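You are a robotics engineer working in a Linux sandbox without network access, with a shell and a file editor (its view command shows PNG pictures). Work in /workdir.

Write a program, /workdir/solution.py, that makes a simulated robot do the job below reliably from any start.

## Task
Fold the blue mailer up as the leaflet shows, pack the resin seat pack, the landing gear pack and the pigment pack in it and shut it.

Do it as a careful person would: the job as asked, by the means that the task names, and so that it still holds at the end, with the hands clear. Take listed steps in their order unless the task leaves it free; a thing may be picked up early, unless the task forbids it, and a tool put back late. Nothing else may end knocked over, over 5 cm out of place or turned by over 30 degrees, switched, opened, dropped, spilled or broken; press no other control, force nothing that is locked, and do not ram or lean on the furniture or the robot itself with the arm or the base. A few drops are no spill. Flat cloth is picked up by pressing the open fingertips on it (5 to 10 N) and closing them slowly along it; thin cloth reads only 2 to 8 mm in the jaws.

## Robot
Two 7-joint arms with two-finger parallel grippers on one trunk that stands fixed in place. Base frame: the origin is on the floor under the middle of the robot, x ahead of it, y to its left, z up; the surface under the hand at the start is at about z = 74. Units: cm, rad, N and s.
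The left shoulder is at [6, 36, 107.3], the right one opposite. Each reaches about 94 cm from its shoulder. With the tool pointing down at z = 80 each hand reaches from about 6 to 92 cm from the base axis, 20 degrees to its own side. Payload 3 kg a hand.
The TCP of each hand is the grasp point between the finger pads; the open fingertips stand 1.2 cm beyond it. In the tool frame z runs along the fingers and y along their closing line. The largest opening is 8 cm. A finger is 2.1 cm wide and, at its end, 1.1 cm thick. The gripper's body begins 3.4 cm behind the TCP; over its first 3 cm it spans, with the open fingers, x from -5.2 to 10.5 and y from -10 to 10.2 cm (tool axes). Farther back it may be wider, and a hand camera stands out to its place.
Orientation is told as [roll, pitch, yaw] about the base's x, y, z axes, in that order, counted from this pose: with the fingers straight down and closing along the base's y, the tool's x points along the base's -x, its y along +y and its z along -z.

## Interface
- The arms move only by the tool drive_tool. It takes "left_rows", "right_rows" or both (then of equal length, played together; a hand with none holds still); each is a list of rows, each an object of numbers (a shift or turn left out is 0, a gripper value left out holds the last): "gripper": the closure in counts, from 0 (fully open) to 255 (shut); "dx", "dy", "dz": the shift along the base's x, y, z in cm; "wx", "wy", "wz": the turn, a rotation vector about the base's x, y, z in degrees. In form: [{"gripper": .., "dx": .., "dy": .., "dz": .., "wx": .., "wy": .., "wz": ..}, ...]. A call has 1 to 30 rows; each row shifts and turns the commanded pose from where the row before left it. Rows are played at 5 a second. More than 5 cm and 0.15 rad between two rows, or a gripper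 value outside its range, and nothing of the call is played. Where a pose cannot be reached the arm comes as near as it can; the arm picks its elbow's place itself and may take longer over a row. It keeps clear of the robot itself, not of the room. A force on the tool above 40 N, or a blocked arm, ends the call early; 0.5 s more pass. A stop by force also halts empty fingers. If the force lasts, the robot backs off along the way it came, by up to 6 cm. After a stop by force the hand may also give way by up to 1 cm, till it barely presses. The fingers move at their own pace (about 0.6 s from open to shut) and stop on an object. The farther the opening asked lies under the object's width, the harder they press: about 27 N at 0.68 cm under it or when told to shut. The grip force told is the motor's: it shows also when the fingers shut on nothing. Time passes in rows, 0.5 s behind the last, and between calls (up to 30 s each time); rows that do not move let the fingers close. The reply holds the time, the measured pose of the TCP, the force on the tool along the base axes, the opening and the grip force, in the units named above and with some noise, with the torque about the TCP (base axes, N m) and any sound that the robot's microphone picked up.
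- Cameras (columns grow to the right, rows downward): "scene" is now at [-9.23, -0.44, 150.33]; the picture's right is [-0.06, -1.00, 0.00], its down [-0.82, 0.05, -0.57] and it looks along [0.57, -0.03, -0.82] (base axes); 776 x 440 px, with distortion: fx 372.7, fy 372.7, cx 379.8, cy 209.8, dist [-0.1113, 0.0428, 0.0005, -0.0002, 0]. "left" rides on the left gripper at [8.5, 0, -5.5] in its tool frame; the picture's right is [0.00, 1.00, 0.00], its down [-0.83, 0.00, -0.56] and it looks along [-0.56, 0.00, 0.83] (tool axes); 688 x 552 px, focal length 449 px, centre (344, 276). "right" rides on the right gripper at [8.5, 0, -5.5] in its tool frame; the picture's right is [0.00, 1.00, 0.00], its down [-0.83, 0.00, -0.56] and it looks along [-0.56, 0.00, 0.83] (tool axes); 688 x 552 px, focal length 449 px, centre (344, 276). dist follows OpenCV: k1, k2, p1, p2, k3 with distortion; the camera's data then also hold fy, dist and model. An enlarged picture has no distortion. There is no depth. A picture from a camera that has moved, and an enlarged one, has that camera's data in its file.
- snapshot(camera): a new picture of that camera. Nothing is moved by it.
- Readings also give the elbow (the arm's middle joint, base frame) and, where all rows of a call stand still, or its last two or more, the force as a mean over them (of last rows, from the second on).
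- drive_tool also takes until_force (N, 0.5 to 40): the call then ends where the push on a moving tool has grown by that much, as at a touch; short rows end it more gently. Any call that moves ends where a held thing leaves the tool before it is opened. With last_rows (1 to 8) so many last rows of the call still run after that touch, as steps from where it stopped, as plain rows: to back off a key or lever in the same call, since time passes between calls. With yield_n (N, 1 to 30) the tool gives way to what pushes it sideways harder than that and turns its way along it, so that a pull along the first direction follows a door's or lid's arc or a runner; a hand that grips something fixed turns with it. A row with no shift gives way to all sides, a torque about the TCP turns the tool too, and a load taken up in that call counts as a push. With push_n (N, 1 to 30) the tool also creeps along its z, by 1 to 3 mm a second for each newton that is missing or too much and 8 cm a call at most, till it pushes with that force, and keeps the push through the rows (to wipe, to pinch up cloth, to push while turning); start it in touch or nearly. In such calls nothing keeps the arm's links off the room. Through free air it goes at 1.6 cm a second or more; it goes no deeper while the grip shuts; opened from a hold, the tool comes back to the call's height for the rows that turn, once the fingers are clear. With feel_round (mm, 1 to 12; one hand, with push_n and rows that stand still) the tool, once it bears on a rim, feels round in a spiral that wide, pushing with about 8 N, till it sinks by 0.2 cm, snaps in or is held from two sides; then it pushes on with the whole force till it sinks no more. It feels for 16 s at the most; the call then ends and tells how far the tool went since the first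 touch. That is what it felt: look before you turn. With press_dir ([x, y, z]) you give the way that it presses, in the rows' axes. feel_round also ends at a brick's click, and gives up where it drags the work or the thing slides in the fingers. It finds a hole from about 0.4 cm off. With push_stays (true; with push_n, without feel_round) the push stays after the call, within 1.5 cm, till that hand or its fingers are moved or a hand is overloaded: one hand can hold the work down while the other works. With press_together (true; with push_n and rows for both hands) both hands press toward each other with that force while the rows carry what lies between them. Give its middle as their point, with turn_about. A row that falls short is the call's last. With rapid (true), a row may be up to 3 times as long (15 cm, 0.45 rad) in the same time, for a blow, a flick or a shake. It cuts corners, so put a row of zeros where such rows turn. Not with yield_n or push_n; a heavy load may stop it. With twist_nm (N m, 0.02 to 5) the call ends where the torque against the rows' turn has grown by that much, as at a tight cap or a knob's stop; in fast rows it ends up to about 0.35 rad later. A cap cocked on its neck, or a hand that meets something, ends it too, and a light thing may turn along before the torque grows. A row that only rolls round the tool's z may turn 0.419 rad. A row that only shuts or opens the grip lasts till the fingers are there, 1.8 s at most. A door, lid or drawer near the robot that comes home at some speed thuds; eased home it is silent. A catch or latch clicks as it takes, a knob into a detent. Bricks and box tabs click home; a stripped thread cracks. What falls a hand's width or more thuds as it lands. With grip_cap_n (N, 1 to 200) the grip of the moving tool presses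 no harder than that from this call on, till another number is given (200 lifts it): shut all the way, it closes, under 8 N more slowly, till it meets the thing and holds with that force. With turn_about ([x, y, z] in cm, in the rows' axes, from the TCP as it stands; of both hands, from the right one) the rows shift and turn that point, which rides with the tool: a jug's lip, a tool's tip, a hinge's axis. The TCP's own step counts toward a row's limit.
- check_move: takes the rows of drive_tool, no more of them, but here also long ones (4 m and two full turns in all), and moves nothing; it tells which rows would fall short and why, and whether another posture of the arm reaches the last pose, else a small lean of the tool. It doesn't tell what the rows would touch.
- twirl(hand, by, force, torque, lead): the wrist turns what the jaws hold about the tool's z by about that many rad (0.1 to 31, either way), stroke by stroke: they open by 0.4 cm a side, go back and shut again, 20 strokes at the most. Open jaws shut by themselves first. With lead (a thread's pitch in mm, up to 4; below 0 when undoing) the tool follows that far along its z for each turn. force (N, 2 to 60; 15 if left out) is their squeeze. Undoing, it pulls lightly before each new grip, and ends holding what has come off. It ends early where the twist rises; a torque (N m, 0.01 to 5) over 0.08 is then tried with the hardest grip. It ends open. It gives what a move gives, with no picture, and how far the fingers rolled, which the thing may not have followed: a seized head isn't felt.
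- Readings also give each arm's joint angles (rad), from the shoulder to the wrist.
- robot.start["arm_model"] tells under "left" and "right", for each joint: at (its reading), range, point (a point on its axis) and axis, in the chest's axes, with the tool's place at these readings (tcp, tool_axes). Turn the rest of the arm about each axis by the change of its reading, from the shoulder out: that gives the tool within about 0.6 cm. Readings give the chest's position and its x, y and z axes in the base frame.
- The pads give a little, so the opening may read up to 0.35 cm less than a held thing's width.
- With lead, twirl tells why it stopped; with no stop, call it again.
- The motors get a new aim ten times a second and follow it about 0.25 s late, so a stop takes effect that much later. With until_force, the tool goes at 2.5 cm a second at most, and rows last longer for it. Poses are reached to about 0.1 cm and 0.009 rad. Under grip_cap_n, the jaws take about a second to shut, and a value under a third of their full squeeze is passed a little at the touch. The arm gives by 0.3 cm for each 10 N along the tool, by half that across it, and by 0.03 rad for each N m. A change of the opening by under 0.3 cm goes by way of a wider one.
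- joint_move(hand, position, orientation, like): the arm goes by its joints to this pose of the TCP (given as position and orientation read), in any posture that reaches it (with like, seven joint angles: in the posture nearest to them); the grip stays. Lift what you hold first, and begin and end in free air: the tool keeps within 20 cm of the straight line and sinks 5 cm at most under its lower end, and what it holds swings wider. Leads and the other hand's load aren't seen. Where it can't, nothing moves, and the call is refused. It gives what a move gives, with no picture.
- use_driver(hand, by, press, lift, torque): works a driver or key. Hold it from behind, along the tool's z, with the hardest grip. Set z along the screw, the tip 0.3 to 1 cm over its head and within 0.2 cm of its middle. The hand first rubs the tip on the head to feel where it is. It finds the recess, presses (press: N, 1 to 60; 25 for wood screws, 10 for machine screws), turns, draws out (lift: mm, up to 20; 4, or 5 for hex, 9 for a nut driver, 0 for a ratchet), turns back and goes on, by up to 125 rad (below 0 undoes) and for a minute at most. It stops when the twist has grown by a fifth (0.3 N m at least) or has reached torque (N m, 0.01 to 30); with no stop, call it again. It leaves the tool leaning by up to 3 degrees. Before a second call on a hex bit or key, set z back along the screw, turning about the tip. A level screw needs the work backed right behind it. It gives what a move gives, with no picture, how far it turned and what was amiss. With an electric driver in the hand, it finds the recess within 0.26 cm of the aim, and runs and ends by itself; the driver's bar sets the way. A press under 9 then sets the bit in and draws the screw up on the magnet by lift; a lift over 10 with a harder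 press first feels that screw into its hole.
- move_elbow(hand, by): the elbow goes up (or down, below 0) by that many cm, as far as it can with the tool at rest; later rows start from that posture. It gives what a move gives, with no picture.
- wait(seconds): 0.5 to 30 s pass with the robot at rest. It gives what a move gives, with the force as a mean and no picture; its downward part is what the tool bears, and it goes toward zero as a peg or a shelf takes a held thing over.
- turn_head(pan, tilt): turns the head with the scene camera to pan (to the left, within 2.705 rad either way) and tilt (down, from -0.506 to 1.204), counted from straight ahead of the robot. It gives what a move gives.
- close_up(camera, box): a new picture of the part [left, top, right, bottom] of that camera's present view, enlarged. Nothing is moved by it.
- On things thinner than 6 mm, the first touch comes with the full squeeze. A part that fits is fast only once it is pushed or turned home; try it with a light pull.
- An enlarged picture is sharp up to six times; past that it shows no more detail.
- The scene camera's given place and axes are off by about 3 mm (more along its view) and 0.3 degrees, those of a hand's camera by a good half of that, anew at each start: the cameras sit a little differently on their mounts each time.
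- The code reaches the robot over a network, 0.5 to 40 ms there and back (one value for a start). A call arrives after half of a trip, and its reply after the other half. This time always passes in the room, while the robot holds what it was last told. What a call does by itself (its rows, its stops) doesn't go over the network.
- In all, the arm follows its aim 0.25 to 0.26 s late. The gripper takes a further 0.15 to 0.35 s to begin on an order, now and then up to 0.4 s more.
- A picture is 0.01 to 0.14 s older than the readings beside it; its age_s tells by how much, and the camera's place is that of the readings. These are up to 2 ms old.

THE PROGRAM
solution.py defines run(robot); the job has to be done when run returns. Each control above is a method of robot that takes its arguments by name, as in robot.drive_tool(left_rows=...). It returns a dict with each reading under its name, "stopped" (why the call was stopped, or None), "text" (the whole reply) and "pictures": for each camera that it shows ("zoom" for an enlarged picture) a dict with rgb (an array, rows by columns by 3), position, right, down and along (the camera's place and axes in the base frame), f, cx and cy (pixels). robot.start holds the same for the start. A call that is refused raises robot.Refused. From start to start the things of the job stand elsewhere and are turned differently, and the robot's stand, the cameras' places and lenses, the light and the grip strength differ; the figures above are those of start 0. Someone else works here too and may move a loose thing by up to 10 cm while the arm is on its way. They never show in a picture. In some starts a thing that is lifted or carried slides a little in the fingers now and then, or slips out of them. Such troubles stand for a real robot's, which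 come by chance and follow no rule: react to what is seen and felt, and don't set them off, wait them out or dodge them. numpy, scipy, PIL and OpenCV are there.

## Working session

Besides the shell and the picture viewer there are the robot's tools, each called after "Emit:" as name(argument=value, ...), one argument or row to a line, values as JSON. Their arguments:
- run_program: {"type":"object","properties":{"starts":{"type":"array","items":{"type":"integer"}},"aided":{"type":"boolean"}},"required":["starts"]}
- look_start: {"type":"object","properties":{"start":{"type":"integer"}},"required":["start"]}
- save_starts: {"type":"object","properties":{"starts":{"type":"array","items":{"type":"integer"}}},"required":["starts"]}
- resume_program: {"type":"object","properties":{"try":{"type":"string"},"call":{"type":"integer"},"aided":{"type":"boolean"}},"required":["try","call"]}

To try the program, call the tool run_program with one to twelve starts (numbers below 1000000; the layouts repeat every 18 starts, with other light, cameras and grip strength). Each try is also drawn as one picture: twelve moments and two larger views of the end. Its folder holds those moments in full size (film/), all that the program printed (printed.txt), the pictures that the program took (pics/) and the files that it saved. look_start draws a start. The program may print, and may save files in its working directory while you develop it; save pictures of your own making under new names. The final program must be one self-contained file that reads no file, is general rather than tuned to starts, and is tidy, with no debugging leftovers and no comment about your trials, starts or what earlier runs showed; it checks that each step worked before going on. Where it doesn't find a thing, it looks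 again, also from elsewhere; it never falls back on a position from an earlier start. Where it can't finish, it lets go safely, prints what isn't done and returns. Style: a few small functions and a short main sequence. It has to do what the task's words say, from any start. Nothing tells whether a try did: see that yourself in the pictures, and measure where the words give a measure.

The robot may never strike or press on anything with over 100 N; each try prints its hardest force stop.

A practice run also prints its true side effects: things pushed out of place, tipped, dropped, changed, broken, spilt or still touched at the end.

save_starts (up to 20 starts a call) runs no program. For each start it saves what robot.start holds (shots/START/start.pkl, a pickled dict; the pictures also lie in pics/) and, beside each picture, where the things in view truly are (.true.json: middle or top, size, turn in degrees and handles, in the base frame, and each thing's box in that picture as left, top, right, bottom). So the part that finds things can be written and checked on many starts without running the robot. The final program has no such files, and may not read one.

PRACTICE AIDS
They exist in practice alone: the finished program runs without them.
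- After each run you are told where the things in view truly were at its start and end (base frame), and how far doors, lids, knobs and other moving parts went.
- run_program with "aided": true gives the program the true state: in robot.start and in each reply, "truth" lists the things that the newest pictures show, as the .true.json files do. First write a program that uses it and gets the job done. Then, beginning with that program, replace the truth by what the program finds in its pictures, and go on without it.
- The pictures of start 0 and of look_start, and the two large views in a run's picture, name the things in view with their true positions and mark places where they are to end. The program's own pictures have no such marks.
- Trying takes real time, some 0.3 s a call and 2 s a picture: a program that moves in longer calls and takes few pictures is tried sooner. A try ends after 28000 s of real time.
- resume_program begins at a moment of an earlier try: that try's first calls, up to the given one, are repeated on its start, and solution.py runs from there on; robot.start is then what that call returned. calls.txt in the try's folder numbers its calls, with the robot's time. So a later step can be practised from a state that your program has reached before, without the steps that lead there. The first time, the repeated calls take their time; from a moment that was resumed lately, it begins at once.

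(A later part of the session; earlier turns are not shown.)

```bash
cd /workdir; cat dev/m9.py; cat dev/dbg.py; cat dev/dry.py; cat dev/mk.sh; cat /tmp/l.sh
```

```text
def pull(arms, box, goal):
    def at(f, h, x, z): return f.mirrored(h).pose((x, 19, z), tip=(.9, 0, 1.2))
    arms.move({h: [at(box, h, 5.6, 12), at(box, h, 5.6, 1)] for h in SIDE}, opening=0)
    z = {}
    for h in SIDE:
        arms.go(h, at(box, h, 5.6, 0.4), step=.3); arms.bear(h, 3); z[h] = arms.aim[h][2] - 1.2 - TABLE
    arms.move({h: at(goal, h, 4.7, z[h]) for h in SIDE}, step=.6)
    arms.move({h: [at(goal, h, 5.5, 1), at(goal, h, 5.5, 14)] for h in SIDE}); show(arms, 'pulled')
def main(arms):
    edge = EDGE
    box = true_box(arms)
    pull(arms, box, Frame(edge + 6.0, box.origin[1], 0))
    raise_lid(arms, true_box(arms))
    fold_front_wall(arms, true_box(arms))
    box = true_box(arms)
    arms.fly('right', wall_grip(box, 'right', 84, 6), opening=5); arms.grip('right', 0)
    new = BOX[0] = Frame(max(49, edge + 8), 27, 14)
    arms.go('right', raised(wall_grip(box, 'right', 80, 6), .7), raised(wall_grip(new, 'right', 80, 6), .7), wall_grip(new, 'right', 84, 6), step=1.5)
    let_go(arms, 'right'); show(arms, 'carried')
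    box = true_box(arms)
    hold_side(arms, box, 'right')
    fold_back_wall(arms, box)
    box = true_box(arms)
    fold_back_ear(arms, box, 'left')
    arms.rise('right', 10)
    box = true_box(arms)
    hold_front(arms, box, 'right', 86)
    fold_front_ear(arms, box, 'left')
    let_go(arms, 'left', 5); show(arms, 'ears')
    arms.go("left", box.pose((0, 26, 20)))
    stand_lid(arms, box, 'left'); show(arms, 'ready')
    box = true_box(arms)
    raise_side(arms, box, 'left')
    arms.go('right', box.pitched(arms.aim['right'], 4, -BACK, MID), step=1)
    roll_side(arms, box, 'left')
    let_go(arms, 'right')
    arms.go('right', box.pose((-4, -24, 16), (0, -20), 45))
    box = true_box(arms)
    arms.go('left', box.pose((-6, 18, 16), (0, 20), -45))
    hold_front(arms, box, 'left', 90)
    box = true_box(arms)
    fold_back_ear(arms, box, 'right')
    fold_front_ear(arms, box, 'right')
    let_go(arms, 'right', 5); show(arms, 'ears')
    box = true_box(arms)
    raise_side(arms, box, 'right')
    roll_side(arms, box, 'right')
    let_go(arms, 'left'); show(arms, 'formed')


LOG = open('log.txt', 'w')
np.set_printoptions(precision=2, suppress=True, linewidth=200)
TRUTH = {}; QUIET = [False]
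NCALL = [0]
_call = Arms.call
def _counted(self, name, **k):
    NCALL[0] += 1
    r = _call(self, name, **k)
    for t in r.get('truth') or []: TRUTH[t['name']] = t
    if r.get('heard'): log('HEARD', r['heard'])
    return r
Arms.call = _counted
def log(*a): print(NCALL[0], *a, file=LOG, flush=True)
SHORT = {'front wall':'F','back wall':'B','lid':'lid','outer wall':'o','wall top':'t','inner wall':'i','front ear':'fe','back ear':'be','lid wing':'w','tuck flap':'flap'}
def angles(names=None):
    out = []
    for k, t in TRUTH.items():
        if 'now' in t and (names is None or k in names) and abs(t['now']) > 1.5 and not -14 < t['now'] < -10:
            k = k.replace('blue mailer ', ''); s = ''
            for p in ('left ', 'right '):
                if k.startswith(p): s = p[0].upper(); k = k[len(p):]
            out.append('%s%s=%d' % (s, SHORT.get(k, k), round(t['now'])))
    return ' '.join(sorted(o for o in out if not (QUIET[0] and o[:2] in ('Lb','Lf','Li','Lo','Rb','Rf','Ri','Ro') and 84 < float(o.split('=')[1]) < 98)))
def show(arms, tag, cam='scene'):
    r = arms.call('snapshot', camera=cam); m = TRUTH.get('blue mailer')
    seen = [t['name'] for t in r.get('truth') or []]
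    if 'blue mailer back wall' not in seen:
        for c in ('right', 'left'):
            seen += [t['name'] for t in arms.call('snapshot', camera=c).get('truth') or []]
            if 'blue mailer back wall' in seen: break
    log(tag, '|', angles(seen), '|', *((m['centre'], m['yaw'], m['tilt']) if 'blue mailer' in seen else ()), 'FL', arms.force('left').round(0), 'FR', arms.force('right').round(0), 'w %.2f %.2f' % (arms.width('left'), arms.width('right')), *tight(arms))
def true_box(arms):
    arms.call('snapshot', camera='scene'); m = TRUTH['blue mailer']
    t = TRUTH.get('blue mailer front wall')
    yaw = (m['yaw'] + 90 + 90) % 180 - 90
    return Frame(*m['centre'][:2], yaw)
def guarded(fn, robot):
    arms = Arms(robot)
    try: fn(arms)
    except Failed as e:
        log('FAILED', e); log([l for l in arms.reading['text'].split('\n') if not l.startswith(('left_','right_','time','chest','head','truth'))][:4], arms.reading['left_joint angles'], arms.reading['right_joint angles'], arms.pose('left'), arms.pose('right'), arms.force('left'), arms.force('right'))
def run(robot): guarded(main, robot)
def said(arms):
    t = [l for l in arms.reading['text'].split('\n') if not l.startswith(('left','right','time','chest','head','truth','stops so'))]
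    if t: log(t)
def tight(arms):
    lo, hi = np.array([-2.86, -1.73, -2.86, 0.1, -2.86, -0.58, -3.65]), np.array([2.86, 1.73, 2.86, 3.04, 2.86, 3.12, 2.08]); out = []
    for h in SIDE:
        q = np.array(arms.reading[h + '_joint angles']); lo, hi = np.array(arms.robot.start['arm_model'][h]['range']).T; m = np.minimum(q - lo, hi - q)
        if m.min() < .25: out.append('%s j%d %.2f' % (h[0].upper(), m.argmin() + 1, m.min()))
    if arms.reading['right_elbow'][1] < -42: out.append('Relbow %.0f' % arms.reading['right_elbow'][1])
    return out
EDGE = 39.3; DRY = False; BOX = [None]
def sync(arms, hand):
    arms.go(hand, arms.aim[hand], still=2); arms.aim[hand] = arms.pose(hand)
"""dry run of solution.py: hand-hand, arm-arm, table and joint clearances per source line. dry.py [edge] [y]"""
import sys,os,pickle,traceback; sys.path.insert(0,'/workdir/dev'); os.chdir('/tmp')
from chk import *
from scipy.spatial.transform import Rotation as Rot
G={}; exec(compile(open('/workdir/solution.py').read(),'solution.py','exec'),G)
S=pickle.load(open('/workdir/shots/13/start.pkl','rb'))
class Fake:
    class Refused(Exception): pass
    start=S
    def __init__(s):
        s.p={h:np.array(S[h+'_position'],float) for h in ARM}; s.R={h:DOWN.copy() for h in ARM}; s.w={h:8. for h in ARM}; s.q={h:np.array(S[h+'_joint angles']) for h in ARM}; s.t=0; s.n=0
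    def read(s):
        r={'stopped':None,'text':'','truth':[],'pictures':{}}; s.n+=1
        for h in ARM: r.update({h+'_position':s.p[h].copy(),h+'_orientation':Rot.from_matrix(s.R[h]@DOWN).as_euler('xyz'),h+'_force':[0,0,20.],h+'_width':max(s.w[h],.3),h+'_joint angles':s.q[h]})
        return r
    def drive_tool(s,left_rows=None,right_rows=None,**k):
        rows={'left':left_rows,'right':right_rows}; n=len(left_rows or right_rows); bad={}; s.t+=n*.2+.5
        transit=any(x.name in('fly','rise','park') for x in traceback.extract_stack())
        def note(k,v,lim,txt):
            if v<lim and v<bad.get(k,(99,))[0]: bad[k]=(v,txt)
        for i in range(n):
            for h,rs in rows.items():
                if not rs: continue
                r=rs[i]; d=A(*[r.get(c,0) for c in('dx','dy','dz')]); w=A(*[r.get(c,0) for c in('wx','wy','wz')])
                assert np.linalg.norm(d)<=5 and np.linalg.norm(w)<=8.59,(d,w)
                s.p[h]=s.p[h]+d; s.R[h]=Rot.from_rotvec(w,degrees=True).as_matrix()@s.R[h]
                if 'gripper' in r: s.w[h]=8*(1-r['gripper']/255)
                s.q[h],e=ARM[h].ik(s.p[h],s.R[h],s.q[h],10,0.03); m=ARM[h].margin(s.q[h])
                note(h[0]+'j',m.min()-(e>.3)*e,.12,'j%d'%(m.argmin()+1))
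                if h=='right': note('elbow',ARM[h].fk(s.q[h])[2][3][1]+48,3,'')
                z={n_:(pa.v@s.R[h][2]+s.p[h][2]-74).min() for n_,pa in parts(s.w[h]).items() if n_ not in('fp','fm') and (pa.v@s.R[h][0]+s.p[h][0]).max()>EDGE}
                if z: note(h[0]+'table',min(z.values()),.7,min(z,key=z.get))
                P=np.vstack([pa.v for pa in parts(s.w[h]).values()])@s.R[h].T+s.p[h]; P=P[(P[:,1]<19)&(P[:,2]<105)]
                if len(P): note(h[0]+'leaf',(EDGE+40-(18-P[:,1])*.24+(P[:,2]-74)*.15-P[:,0]).min(),2,'')
                if transit:
                    b=G['BOX'][0]; d=clear((s.p[h]-b.origin)@b.axes,b.axes.T@s.R[h],s.w[h],CL[0],(('all','table'),('f','base'),('f','innerR'),('f','innerL')))
                    k=min(d,key=d.get); note(h[0]+'card',d[k],.6,'/'.join(k)+' row %d/%d'%(i,n))
            if i%2 and i<n-1: continue
            hs=[(s.p[h],s.R[h],s.w[h]) for h in ARM]
            if np.linalg.norm(hs[0][0]-hs[1][0])<34:
                d=hh(*hs); k=min(d,key=d.get); note('hh',d[k],1.5,'/'.join(k))
                b={h:balls(h,s.q[h]) for h in ARM}; bl,br=b['left'],b['right']
                note('arm',(np.linalg.norm(bl[:,None,:3]-br[None,:,:3],axis=2)-bl[:,3,None]-br[None,:,3]).min(),3,'aa')
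                for h,o in(('left','right'),('right','left')):
                    P=np.vstack([pa.pts for k,pa in parts(s.w[o]).items() if k!='link6'])@s.R[o].T+s.p[o]
                    note('arm',(np.linalg.norm(b[h][:,None,:3]-P[None],axis=2)-b[h][:,3,None]).min(),3,h[0]+'arm')
        if bad:
            f=[x for x in traceback.extract_stack() if x.filename=='solution.py' and x.name not in('move','go','call','_counted','run','guarded','grip','fly','rise')]
            print('/'.join('%s:%d'%(x.name,x.lineno) for x in f[-2:]),' '.join('%s %.1f %s;'%(k,*v) for k,v in bad.items()))
        return s.read()
    def joint_move(s,hand,position,orientation,like=None):
        s.p[hand]=np.array(position); s.R[hand]=Rot.from_euler('xyz',orientation).as_matrix()@DOWN; s.q[hand],_=ARM[hand].ik(s.p[hand],s.R[hand],like,40,.03); return s.read()
    def __getattr__(s,n): return lambda **k: s.read()
EDGE=float(sys.argv[1]) if len(sys.argv)>1 else 39.3; Y=float(sys.argv[2]) if len(sys.argv)>2 else 16
G['EDGE']=EDGE; G['DRY']=True; G['BOX']=[G['Frame'](EDGE+6,Y,0)]
G['Arms'].bear=lambda s,h,n: s.go(h,G['raised'](s.aim[h],-.3))
G['true_box']=lambda arms: G['BOX'][0]
ANG={}; CL=[cloud(ANG)]
exec(open('/workdir/dev/states.py').read())
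def show(arms,tag,*a):
    if STATES.get(tag): ANG.update(STATES[tag].pop(0)); CL[0]=cloud(ANG)
G['show']=show
f=Fake(); G['main'](G['Arms'](f)); print('calls',f.n,'time',round(f.t))
#!/bin/bash
cd /workdir; cat "$@" > solution.py; python3 -m py_compile solution.py
#!/bin/bash
cd /workdir; d=$(ls -d runs/*|tail -1); cat $d/log.txt | sed 's/Lt=8. //;s/Rt=8. //;s/, 74\.[12]\]/]/;s/\. /,/g;s/  */ /g;s/\.\]/]/g;s/-0\([],]\)/0\1/g;s/, /,/g;s/\[ /[/g'
```

```bash
cd /workdir; ls runs | tail -8; ls runs/082*; tail -30 solution.py; diff old/core.py dev/core.py | head -120; cat dev/states.py; cat shots/13/pics/*scene.true.json | head -c 2500
```

```text
075_start13
076_start13
077_start13
078_start13
079_start13
080_start13
081_start13
082_start13
calls.txt
film
film.png
log.txt
pics
printed.txt
solution.py
def hold_wall(arms, box):
    arms.fly("left", box.pose((-3.2, 9.45, 4), (-10, 0)), opening=3, height=12)
    arms.grip("left", 0, grip_cap_n=200)
    arms.bear("left", 12)


def lid_pose(box, angle):
    """The rear fingertip behind the lid, the front one on the flap; at last it rocks off the flap."""
    keys = [-7, 15, 40, 58, 66, 76, 82, 90]
    x, z = polar(90 + angle, LID - np.interp(angle, keys, [3.4, 3.6, 4.1, 4.6, 4.6, 4.5, 4.0, 4.0]), MID)
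    point = BACK + np.interp(angle, [-7, 5], [0.7, 0]) + x, 0, LID_HINGE + z
    return box.pose(point, (np.interp(angle, keys, [31, 12, -3, -9, -14, -5, 4, 6]), 0), -90, tip=(0, 2.2, 1.2))


def shut_lid(arms, box):
    """Take the corner of lid and flap between the fingertips, steer the flap in behind the front wall and press."""
    first = lid_pose(box, -7)
    arms.fly("left", raised(backed(first, 4), 2.2), opening=4.4, height=24); show(arms, 'over corner')
    arms.go("left", first, step=0.6); show(arms, 'on corner')
    for a, b in ((-7, 15), (15, 40), (40, 58), (58, 66), (66, 76), (76, 87)):
        arms.go("left", *(lid_pose(box, angle) for angle in span(a, b, 4)), step=0.5); show(arms, 'lid %d' % b)
    arms.bear("left", 10); show(arms, 'lid pressed')
    arms.wait(10)
    arms.go("left", raised(arms.aim["left"], 3), step=0.5); show(arms, 'lifted')
def main(arms):
    QUIET[0] = True
    shut_lid(arms, true_box(arms))
    arms.go('left', raised(arms.aim['left'], 15)); show(arms, 'end')
    arms.wait(30); show(arms, 'end')
    arms.park('left'); arms.call('close_up', camera='scene', box=[200,130,360,280])
1a2
> from collections import namedtuple
3d3
< import numpy as np
4a5,7
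> import numpy as np
> from scipy.ndimage import distance_transform_edt, map_coordinates
> from scipy.optimize import least_squares, minimize
10a14,19
> PARK = {"left": (48, 52, TABLE + 30, 0, 0, 0), "right": (46, -30, TABLE + 32, 0, 0, 0)}
> 
> Pack = namedtuple("Pack", "name hue spread length width place")
> PACKS = (Pack("resin seat pack", 52, 14, 6.6, 4.0, 4.7), Pack("landing gear pack", 358, 16, 7.2, 3.6, 0),
>          Pack("pigment pack", 150, 35, 6.0, 4.2, -4.7))
> PACK_HEIGHT, TRAY = 1.6, 0.4
55c64
<         self.origin, self.yaw, self.side = vec(x, y, TABLE), yaw, side
---
>         self.place, self.origin, self.yaw, self.side = vec(x, y, yaw), vec(x, y, TABLE), yaw, side
59c68,71
<         return Frame(*self.origin[:2], self.yaw, SIDE[hand])
---
>         return Frame(*self.place, SIDE[hand])
> 
>     def near(self, other, shift, turn):
>         return np.all(np.abs(self.place - other.place) < (*shift, turn))
61,62c73,74
<     def point(self, *local):
<         return self.origin + self.axes @ local
---
>     def points(self, local):
>         return self.origin + np.asarray(local) @ self.axes.T
68c80
<         return pose_of(self.point(*point), self.axes[:2, :2] @ lean,
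---
>         return pose_of(self.points(point), self.axes[:2, :2] @ lean,
74c86
<         pivot = self.point(*pivot)
---
>         pivot = self.points(pivot)
96c108
<         self.robot, self.reading = robot, robot.start
---
>         self.robot, self.reading, self.clicks = robot, robot.start, 0
102a115
>         self.clicks += "click" in str(reply.get("heard"))
178,179c191,192
<         level = max(TABLE + height, poses[0][2], self.aim[hand][2])
<         self.go(hand, *(raised(pose, level - pose[2]) for pose in (self.aim[hand], poses[0])), *poses, opening=opening)
---
>         over = (raised(pose, max(0, TABLE + height - pose[2])) for pose in (self.aim[hand], poses[0]))
>         self.go(hand, *over, *poses, opening=opening)
183,187c196,200
<         self.rise(hand, 26)
<         x, y, z, *_, yaw = self.aim[hand]
<         self.go(hand, vec(max(x, 48), y + 8 * SIDE[hand], z, 0, 0, yaw / 2))
<         self.call("joint_move", hand=hand, position=[48, 52 if hand == "left" else -20, TABLE + 28],
<                   orientation=[0, 0, 0], like=list(self.robot.start[hand + "_joint angles"]))
---
>         if np.allclose(self.aim[hand], PARK[hand], atol=1):
>             return
>         self.fly(hand, vec(*PARK[hand]), height=24 if hand == "left" else 16)
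>         self.call("joint_move", hand=hand, position=list(PARK[hand][:3]), orientation=[0, 0, 0],
>                   like=list(self.robot.start[hand + "_joint angles"]))
189a203,211
>     def clear(self):
>         for hand in SIDE:
>             self.park(hand)
> 
>     def pinch(self, hand, thing, least, most, **options):
>         self.grip(hand, 0, still=2, touch=True, **options)
>         if not least < self.width(hand) < most:
>             raise Failed("the %s hand did not catch %s" % (hand, thing))
> 
203,204d224
< 
< 
# card state after each show() tag, for dry.py
STATES={'lid rest':[dict(back=46)],'front back':[dict(front=85,fearL=-11,fearR=-11)],'back rest':[dict(back=88,bearL=-13,bearR=-13)],
'ear pinched':[dict(fearL=104),dict(fearR=104)],'be out':[dict(bearL=102,back=67),dict(bearR=102)],'lid stands':[dict(back=88)],
'borne':[dict(outerL=90,topL=90,innerL=90,fearL=90,bearL=90,front=90,back=85),dict(outerR=90,topR=90,innerR=90,fearR=90,bearR=90)]}
{"time_s": 0.0, "things": [{"name": "blue mailer", "centre": [53.3, 16.5, 74.1], "size": [19.6, 10.3, 0.3], "yaw": -83.0, "tilt": 0, "foot_top_z": [74.0, 74.3], "box": [303, 199, 369, 230]}, {"name": "resin seat pack", "centre": [51.8, -32.4, 75.2], "size": [6.6, 4.0, 1.6], "yaw": 169.0, "tilt": 0, "foot_top_z": [74.4, 76.0], "box": [488, 211, 503, 232]}, {"name": "blue mailer inside", "top": [53.7, 16.5, 74.3], "size": [15.2, 7.6], "yaw": -83.0}, {"name": "landing gear pack", "centre": [52.7, -25.3, 75.2], "size": [7.2, 3.6, 1.6], "yaw": 172.0, "tilt": 0, "foot_top_z": [74.4, 76.0], "box": [465, 206, 478, 230]}, {"name": "pigment pack", "centre": [53.7, -18.2, 75.2], "size": [6.0, 4.2, 1.6], "yaw": 175.0, "tilt": 0, "foot_top_z": [74.4, 76.0], "box": [441, 205, 455, 224]}, {"name": "spares tray", "centre": [52.7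, -25.3, 74.4], "size": [13.0, 23.0, 0.8], "yaw": 172.0, "tilt": 0, "foot_top_z": [74.0, 74.8], "box": [432, 199, 510, 242]}, {"name": "blue mailer left outer wall", "centre": [51.7, 29.1, 74.1], "moves": "turns", "axis": [0.99, 0.13, 0.0], "pivot": [52.1, 26.2, 74.1], "now": -0.0, "shut_open": [90.0, 0.0], "box": [284, 203, 305, 231]}, {"name": "blue mailer front wall", "centre": [45.4, 15.4, 74.1], "moves": "turns", "axis": [-0.13, 0.99, 0.0], "pivot": [48.2, 15.8, 74.1], "now": 0.0, "shut_open": [90.0, 0.0], "box": [303, 224, 369, 245]}, {"name": "blue mailer left front ear", "centre": [44.0, 27.1, 74.1], "handles": [[44.1, 28.8, 74.1]], "moves": "turns", "axis": [0.99, 0.13, 0.0], "pivot": [44.1, 24.8, 74.1], "now": -0.0, "shut_open": [90.0, 0.0], "box": [287, 230, 304, 245]}, {"name": "blue mailer left wall top", "centre": [51.3, 32.3, 74.1], "moves": "turns", "axis": [0.99, 0.13, 0.0], "pivot": [51.3, 32.0, 74.1], "now": -0.0, "shut_open": [90.0, 0.0], "box": [282, 204, 287, 230]}, {"name": "blue mailer left back ear", "centre": [59.7, 29.1, 74.1], "handles": [[59.1, 30.8, 74.1]], "moves": "turns", "axis": [0.99, 0.13, 0.0], "pivot": [60.2, 26.9, 74.1], "now": 0.0, "shut_open": [90.0, 0.0], "box": [292, 190, 307, 204]}, {"name": "blue mailer back wall", "centre": [61.3, 17.5, 74.1], "moves": "turns", "axis": [0.13, -0.99, 0.0], "pivot": [58.4, 17.1, 74.1], "now": -0.0, "shut_open": [90.0, 0.0], "box": [306, 186, 365, 203]}, {"name": "blue mailer left inner wall", "centre": [50.9, 35.5, 74.1], "handles": [[50.6, 37.5, 74.1]], "moves": "turns", "axis": [0.99, 0.13, 0.0], "pivot": [51.2, 32.7, 74.1], "now": -0.0, "shut_open": [90.0, 0.0], "box":
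```

```bash
cd /workdir; cat dev/chk.py dev/q.py dev/s.py dev/view.py; cat /tmp/r.sh; cat runs/072*/log.txt | head -80
```

```text
from geo import *
import core
from core import Frame, axes, vec
B=Frame(0,0,0)
def H(pose,w): return (pose[:3]-[0,0,74],axes(pose),w)
def rep(tag,ang,hands,skips=((),()),n=2):
    cl=cloud(ang); hs=[H(*h) for h in hands]
    print(tag,' | '.join(worst(clear(*h,cl,sk),n) for h,sk in zip(hs,skips)),'| hh',worst(hh(*hs),2) if len(hs)>1 else '')
def pic(items,views=((200,30),(270,0)),size=300,scale=7):
    from PIL import Image
    Image.fromarray(np.vstack([np.hstack([draw(a,[H(*h) for h in hs],az,el,size,scale) for a,hs in items]) for az,el in views])).save('/workdir/pics/s.png')
from kin import Arm
ARM={h:Arm(h) for h in ('left','right')}
def solve(h,pose,q=None):
    a=ARM[h]; q=a.at if q is None else q
    p0,R0,_,_=a.fk(q)
    from scipy.spatial.transform import Rotation as Rot
    return a.ik(pose[:3],axes(pose),q,60,0.02)
def balls(h,q):
    a=ARM[h]; p,R,P,Z=a.fk(q)
    W=P[5]+Z[5]*np.linalg.lstsq(np.c_[Z[5],-Z[4]],P[4]-P[5],rcond=None)[0][0]
    f=Z[4]*np.sign(Z[4]@(W-P[3])); s=Z[5]*SG*(1 if h=="left" else -1)
    out=[]
    def cap(a,b,r1,r2):
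        n=int(np.linalg.norm(b-a)/2)+2; out.extend(np.c_[np.linspace(a,b,n),np.linspace(r1,r2,n)])
    cap(W-s*.5,W+s*8,5.8,6.3); cap(W+s*8.5-f*2,W+s*6-f*15,5.4,3.8); cap(W+s*6-f*15,W-f*24,3.2,6); cap(W-f*24,W-f*38,6,6.5)
    cap(p-R[:,2]*16,p-R[:,2]*25,4.8,4.8); cap(p-R[:,2]*21,W,4.8,4.8)
    return np.array(out)
def armgap(hl,hr,ql=None,qr=None):
    (pl,wl),(pr,wr)=hl,hr
    ql,el=solve('left',pl,ql); qr,er=solve('right',pr,qr)
    bl,br=balls('left',ql),balls('right',qr)
    d={'arm-arm':(np.linalg.norm(bl[:,None,:3]-br[None,:,:3],axis=2)-bl[:,3,None]-br[None,:,3]).min()}
    for n,b,(po,w) in (('Larm-Rhand',bl,hr),('Rarm-Lhand',br,hl)):
        P=np.vstack([pa.pts for k,pa in parts(w).items() if k!='link6'])@axes(po).T+po[:3]
        d[n]=(np.linalg.norm(b[:,None,:3]-P[None],axis=2)-b[:,3,None]).min()
    k=min(d,key=d.get); return d[k],k,ql,qr,max(el,er)
_p,_R,_P,_Z=ARM['left'].fk(ARM['left'].at); SG=-np.sign(_Z[5][1])
def world(pose,edge,y,yaw=0):
    f=Frame(edge,y,yaw); return vec(*f.point(*(pose[:3]-[0,0,74])),*(f.axes[:2,:2]@pose[3:5]),pose[5]+yaw)
def gaps(hl,hr,places=((36,18),(46,16),(56,16),(56,26))):
    out=[]
    for pl in places:
        g=armgap((world(hl[0],*pl),hl[1]),(world(hr[0],*pl),hr[1])); out.append('%5.1f%s%s'%(g[0],g[1][0],'!' if g[4]>.3 else ' '))
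    return ' '.join(out)
def armpic(cases,place=(46,16),views=((180,35),(270,0)),size=330,scale=4.2):
    from PIL import Image
    rows=[]
    for az,el in views:
        row=[]
        for ang,hl,hr in cases:
            g=armgap((world(hl[0],*place),hl[1]),(world(hr[0],*place),hr[1])); c=A(-5,0,20)
            im=draw(ang,[H(*hl),H(*hr)],az,el,size,scale,c)
            f=-A(np.cos(np.radians(az))*np.cos(np.radians(el)),np.sin(np.radians(az))*np.cos(np.radians(el)),np.sin(np.radians(el))); r=unit(np.cross(f,[0,0,1])); d=np.cross(f,r)
            for h,q,col in (('left',g[2],(220,60,0)),('right',g[3],(0,140,0))):
                for b in balls(h,q):
                    v=b[:3]-A(*place,74)-c; cv2.circle(im,(int(v@r*scale+size/2),int(v@d*scale+size/2)),int(b[3]*scale),col,1)
            cv2.putText(im,'%.1f %s'%g[:2],(4,12),0,.4,(0,0,0)); row.append(im)
        rows.append(np.hstack(row))
    Image.fromarray(np.vstack(rows)).save('/workdir/pics/s.png')
def track(h,poses,q=None):
    """follow poses continuously; worst margin"""
    a=ARM[h]; q=a.at if q is None else q; cur=core.pose_of(a.tcp,tip=(0,0,0)); out=[]
    for p in poses:
        for s in np.linspace(0,1,9)[1:]:
            x=cur+(p-cur)*s; q,e=a.ik(x[:3],axes(x),q,12,0.02)
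        cur=p; m=a.margin(q); out.append('%s%.2f(j%d,q6 %.1f)'%('!%.0f '%e if e>.3 else '',m.min(),m.argmin()+1,q[5]))
    return ' '.join(out)
from chk import *
from core import *
show=log=said=lambda *a,**k:None
exec(open('/workdir/dev/fold.py').read())
B=Frame(0,0,0)
NT=(('all','table'),)
# contact sheet of the last run's pictures: s.py camera crop(l,t,r,b) cols width [first last]
import sys,glob; sys.path.insert(0,'/workdir')
from sheet import sheet
d=sorted(glob.glob('/workdir/runs/*'))[-1]
a=sys.argv[1:]; f=sorted(glob.glob(d+'/pics/*_%s.png'%a[0]))
f=[x for x in f if '/000_' not in x]
if len(a)>4: f=eval('f[%s]'%a[4])
sheet(f,'/workdir/pics/s.png',int(a[2]),int(a[3]),eval(a[1]))
import numpy as np, cv2, json
from PIL import Image
def load(f):
    p=json.load(open(f[:-4]+'.json')); p={k:(np.array(v) if isinstance(v,list) else v) for k,v in p.items()}
    p['rgb']=np.array(Image.open(f).convert('RGB')); return p
def project(p,P):
    d=np.asarray(P,float)-p['position']; z=d@p['along']; x=d@p['right']/z; y=d@p['down']/z
    if p.get('dist') is not None:
        k1,k2,p1,p2,k3=p['dist']; r=x*x+y*y; g=1+k1*r+k2*r*r+k3*r**3
        x,y=x*g+2*p1*x*y+p2*(r+2*x*x), y*g+p1*(r+2*y*y)+2*p2*x*y
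    return np.stack([p['cx']+p['f']*x,p['cy']+p.get('fy',p['f'])*y],-1)
def rect(p,o,ex,ey,xr,yr,ppc,grid=True):
    xs=np.arange(xr[0],xr[1],1/ppc); ys=np.arange(yr[0],yr[1],1/ppc)
    P=np.asarray(o)+xs[None,:,None]*np.asarray(ex)+ys[:,None,None]*np.asarray(ey)
    uv=(project(p,P)-0.5).astype(np.float32)
    im=cv2.remap(p['rgb'],uv[...,0],uv[...,1],cv2.INTER_CUBIC)
    if grid:
        im=cv2.convertScaleAbs(im,alpha=1.4); ov=im.copy()
        for x in range(int(np.ceil(xr[0])),int(xr[1])+1):
            u=int(round((x-xr[0])*ppc)); cv2.line(ov,(u,0),(u,im.shape[0]),(255,255,0),1); cv2.putText(im,str(x),(u+2,12),0,0.4,(255,0,0),1);cv2.putText(ov,str(x),(u+2,12),0,0.4,(255,0,0),1)
        for y in range(int(np.ceil(yr[0])),int(yr[1])+1):
            u=int(round((y-yr[0])*ppc)); cv2.line(ov,(0,u),(im.shape[1],u),(255,255,0),1); cv2.putText(im,str(y),(2,u-2),0,0.4,(255,0,0),1);cv2.putText(ov,str(y),(2,u-2),0,0.4,(255,0,0),1)
        im=cv2.addWeighted(im,.7,ov,.3,0)
    return im
#!/bin/bash
cd /workdir/dev; PYTHONPATH=$PYTHONPATH:/workdir/dev python3 "$@"
17 pulled |  | [45.2, 16.6, 74.2] -90.0 0 FL [ 0.  0. -0.] FR [ 0. -0.  0.] w 0.01 0.00
27 held | F=-2 | [45.3, 16.8, 74.2] -90.0 0 FL [0. 0. 0.] FR [-6. -6. 22.] w 0.01 6.57
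29 rocked | F=-6 | [45.1, 16.8, 75.2] -90.0 10 FL [-0. -0.  0.] FR [-3.  1.  4.] w 0.01 6.64
31 under | F=-6 Lw=-3 | [45.1, 16.7, 75.2] -91.0 10 FL [2. 1. 0.] FR [-2.  1.  2.] w 0.01 6.64
33 down | B=9 F=-2 lid=7 | [45.3, 16.7, 74.2] -91.0 0 FL [ 0.  1. -2.] FR [-4. -5. 20.] w 0.01 6.62
36 lid up | B=89 F=-2 lid=9 tuck flap=2 | [45.4, 16.6, 74.2] -92.0 0 FL [ 0.  1. -1.] FR [-2. -5. 19.] w 0.01 6.63
38 lid rest | B=46 F=-2 | [45.4, 16.7, 74.2] -92.0 0 FL [ 0. -1.  0.] FR [-1. -4. 18.] w 0.01 6.63
49 held | B=46 | [45.4, 16.5, 74.1] -91.0 0 FL [-7.  1. 26.] FR [-1. -0. -1.] w 0.01 8.01
52 1 [-5.2  3.2  8.3]
53 2 [-6.9  1.4 10.7]
55 front over | B=45 F=145 Lfe=-24 Rfe=-24 | [45.7, 16.4, 74.1] -90.0 0 FL [ 0. -2. 24.] FR [-4.  1.  9.] w 0.01 8.01
57 front back | B=45 F=86 | [45.7, 16.4, 74.1] -90.0 0 FL [-1. -2. 25.] FR [ 0.  1. -0.] w 0.01 8.01
71 carried | B=44 F=84 | [49.0, 27.0, 74.1] -76.0 0 FL [ 1. -0.  0.] FR [0. 1. 0.] w 0.01 3.97
83 behind | B=44 F=84 | [49.0, 27.0, 74.2] -76.0 0 FL [ 1. -0.  0.] FR [-7. -5. 24.] w 0.01 6.38
85 back132 | B=127 F=84 lid=7 | [48.9, 27.0, 74.2] -76.0 0 FL [0. 2. 0.] FR [-6. -5. 24.] w 0.01 6.38
87 slid | B=131 F=84 | [48.9, 27.0, 74.1] -76.0 0 FL [ 1. -0.  3.] FR [-6. -4. 24.] w 0.01 6.38
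88 1 [2.  1.4 3.6]
89 2 [0.4 2.4 6.4]
90 3 [3.8 3.  7. ]
91 4 [6.  3.5 7.2]
92 5 [ 3.7  3.3 14.7]
94 pressed | B=149 F=84 Lbe=-30 Rbe=-30 | [48.9, 27.0, 74.1] -76.0 0 FL [ 0.  2. 12.] FR [-5. -4. 24.] w 0.01 6.38
96 back rest | B=89 F=84 Rbe=-14 | [48.9, 27.0, 74.2] -76.0 0 FL [-1. -0.  0.] FR [-6. -4. 24.] w 0.01 6.38
104 be start | Lbe=-14 Rbe=-14 | [48.9, 27.1, 74.2] -76.0 0 FL [ 0.  0. -0.] FR [-4. -4. 24.] w 7.98 6.38
106 be170 | B=61 F=84 Lbe=172 | [49.0, 27.1, 74.2] -76.0 0 FL [-1. -0.  0.] FR [-4. -2. 23.] w 0.94 6.38
112 be out | Lbe=102 | [49.0, 27.1, 74.2] -76.0 0 FL [-0. -1. -1.] FR [-5. -2. 22.] w 7.87 6.38
123 ear150 | B=69 F=86 Lbe=102 Lfe=152 | [49.1, 27.1, 74.2] -76.0 0 FL [-0.  1. -0.] FR [-2.  0. 12.] w 5.00 0.28
127 ear pinched | B=69 F=86 Lbe=102 Lfe=172 | [48.9, 27.1, 74.2] -75.0 0 FL [ 3.  1. -0.] FR [-3. -1. 13.] w 0.69 0.28
130 ears | B=69 F=86 Lbe=102 Lfe=101 | [49.1, 27.1, 74.2] -76.0 0 FL [ 0.  0. -0.] FR [-2. -0. 12.] w 4.99 0.28 L j4 0.14
134 lid pushed | B=90 F=86 lid=7 tuck flap=8 | [48.9, 27.1, 74.2] -75.0 1 FL [3. 2. 1.] FR [-5. -3. 12.] w 0.03 0.28
136 lid stands | B=89 F=86 Lfe=101 | [49.1, 27.1, 74.2] -76.0 0 FL [ 1.  1. -0.] FR [-1.  0. 10.] w 0.03 0.28
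137 ready | B=89 F=86 Lfe=101 | [49.1, 27.1, 74.2] -76.0 0 FL [ 1.  1. -0.] FR [-1.  0. 10.] w 0.03 0.28
141 lifted | B=87 F=80 Ro=4 | [49.1, 26.9, 76.7] -76.0 10 FL [-0.  0. -0.] FR [-0. -1.  0.] w 0.03 0.27
144 down | B=86 F=86 Lfe=101 Li=5 Lo=11 Lt=6 | [49.1, 27.0, 74.2] -77.0 0 FL [ 0.  1. -1.] FR [-4. -2. 11.] w 0.03 0.28
148 side87 | B=86 F=86 Lbe=102 Lfe=101 Li=6 Lo=83 Lt=7 | [49.1, 27.0, 74.2] -76.0 0 FL [ 1.  1. -0.] FR [-1.  0. 10.] w 0.03 0.28
150 turned | B=83 F=86 Lbe=102 Lfe=101 Li=5 Lo=85 Lt=6 Rfe=-10 | [49.1, 27.0, 74.2] -76.0 0 FL [-1.  0. -0.] FR [-0.  1.  9.] w 0.03 0.28
154 rolled | B=84 F=90 Lbe=94 Lfe=96 Li=58 Lo=90 Lt=90 Rfe=-10 | [49.1, 27.1, 74.1] -76.0 0 FL [ 0. -1.  1.] FR [ 2. -0.  6.] w 4.36 0.28
157 pinch | B=84 F=90 Lbe=90 Lfe=90 Li=111 Lo=90 Lt=69 Rfe=-10 | [49.0, 27.1, 74.1] -76.0 0 FL [1. 6. 3.] FR [ 0. -2.  8.] w 0.87 0.28
160 HEARD click
163 borne | B=84 F=90 Lbe=90 Lfe=90 Li=92 Lo=90 Lt=89 Rfe=-10 | [49.0, 27.1, 74.1] -76.0 0 FL [-5.  5. 21.] FR [ 0. -1.  8.] w 0.95 0.28
166 shut | B=84 F=90 Lbe=90 Lfe=90 Li=91 Lo=90 Lt=88 Rfe=-10 | [49.1, 27.1, 74.2] -76.0 0 FL [-0. -1. -1.] FR [-0.  0.  8.] w 3.01 0.28
182 be start | F=90 Lbe=90 Lfe=89 Li=91 Lo=90 Lt=88 | [49.1, 27.1, 74.2] -76.0 0 FL [-1. -1. 14.] FR [0. 0. 0.] w 0.29 7.97
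184 be170 | B=83 F=90 Lbe=90 Lfe=89 Li=91 Lo=90 Lt=88 Rbe=162 Rfe=-10 | [49.3, 27.3, 74.1] -75.0 0 FL [ 1. -2. 13.] FR [-4.  1.  0.] w 0.29 0.93
188 be out | B=82 F=90 Lbe=90 Lfe=90 Li=96 Lo=90 Lt=83 Rfe=-10 | [49.2, 27.2, 74.2] -76.0 0 FL [ 1. -0. 12.] FR [-1. -0. -0.] w 0.29 8.00
191 ear150 | B=83 F=90 Lbe=90 Lfe=89 Li=96 Lo=90 Lt=83 Rbe=96 Rfe=156 | [49.2, 27.2, 74.2] -76.0 0 FL [-0. -1. 13.] FR [ 1.  0. -0.] w 0.29 4.96
195 ear pinched | B=83 F=89 Lbe=90 Lfe=89 Li=96 Lo=90 Lt=83 Rbe=96 Rfe=172 | [49.0, 27.0, 74.2] -77.0 1 FL [-6. -2. 13.] FR [4. 1. 0.] w 0.32 0.71
198 ears | B=83 F=90 Lbe=90 Lfe=89 Li=96 Lo=90 Lt=83 Rbe=96 Rfe=101 | [49.1, 27.1, 74.2] -76.0 0 FL [-0.  0. 14.] FR [ 0. -1.  0.] w 0.29 5.02
203 lifted | B=83 F=90 Lbe=90 Lfe=89 Li=96 Lo=90 Lt=83 | [49.0, 27.5, 75.9] -76.0 8 FL [ 1.  0. -1.] FR [1. 0. 0.] w 0.29 0.00
206 down | B=83 F=90 Lbe=90 Lfe=89 Li=96 Lo=90 Lt=83 Rfe=101 Ri=5 Ro=10 Rt=6 | [49.1, 27.3, 74.2] -76.0 0 FL [ 0.  1. 12.] FR [ 1. -0. -0.] w 0.29 0.00
209 side87 | B=83 F=90 Lbe=90 Lfe=89 Li=96 Lo=90 Lt=83 Rbe=96 Rfe=101 Ri=6 Ro=81 Rt=7 | [49.1, 27.3, 74.2] -76.0 0 FL [-1.  0. 11.] FR [ 0. -1. -1.] w 0.29 0.00
211 turned | B=83 F=90 Lo=90 Rbe=96 Rfe=101 Ri=5 Ro=84 | [49.1, 27.3, 74.1] -76.0 0 FL [-1.  1. 10.] FR [ 0. -1.  1.] w 0.29 0.00
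214 rolled | B=83 F=90 Lo=90 Rbe=93 Rfe=95 Ri=65 Ro=90 | [49.1, 27.3, 74.1] -76.0 0 FL [ 0.  1. 10.] FR [1. 1. 1.] w 0.29 4.44
217 pinch | B=83 F=90 Lo=90 Rbe=90 Rfe=90 Ri=109 Ro=90 | [49.1, 27.1, 74.1] -76.0 0 FL [ 1. -1. 10.] FR [-1.  0.  3.] w 0.29 0.88
221 HEARD click
224 borne | B=83 F=90 Lo=90 Rbe=90 Rfe=90 Ri=95 Ro=90 | [49.2, 27.2, 74.1] -76.0 0 FL [ 3. -0.  9.] FR [-1. -3. 19.] w 0.29 0.94
227 shut | B=83 F=90 Lo=90 Rbe=89 Rfe=90 Ri=94 Ro=90 Rt=85 | [49.1, 27.2, 74.1] -76.0 0 FL [ 0. -2.  9.] FR [ 1.  0. -0.] w 0.29 3.04
230 formed | B=83 F=90 Li=96 Lo=90 Lt=83 Rbe=89 Rfe=90 Ri=94 Ro=90 Rt=85 | [49.1, 27.2, 74.1] -76.0 0 FL [-1. -1. -1.] FR [0. 1. 0.] w 3.98 3.04 L j4 0.24
```

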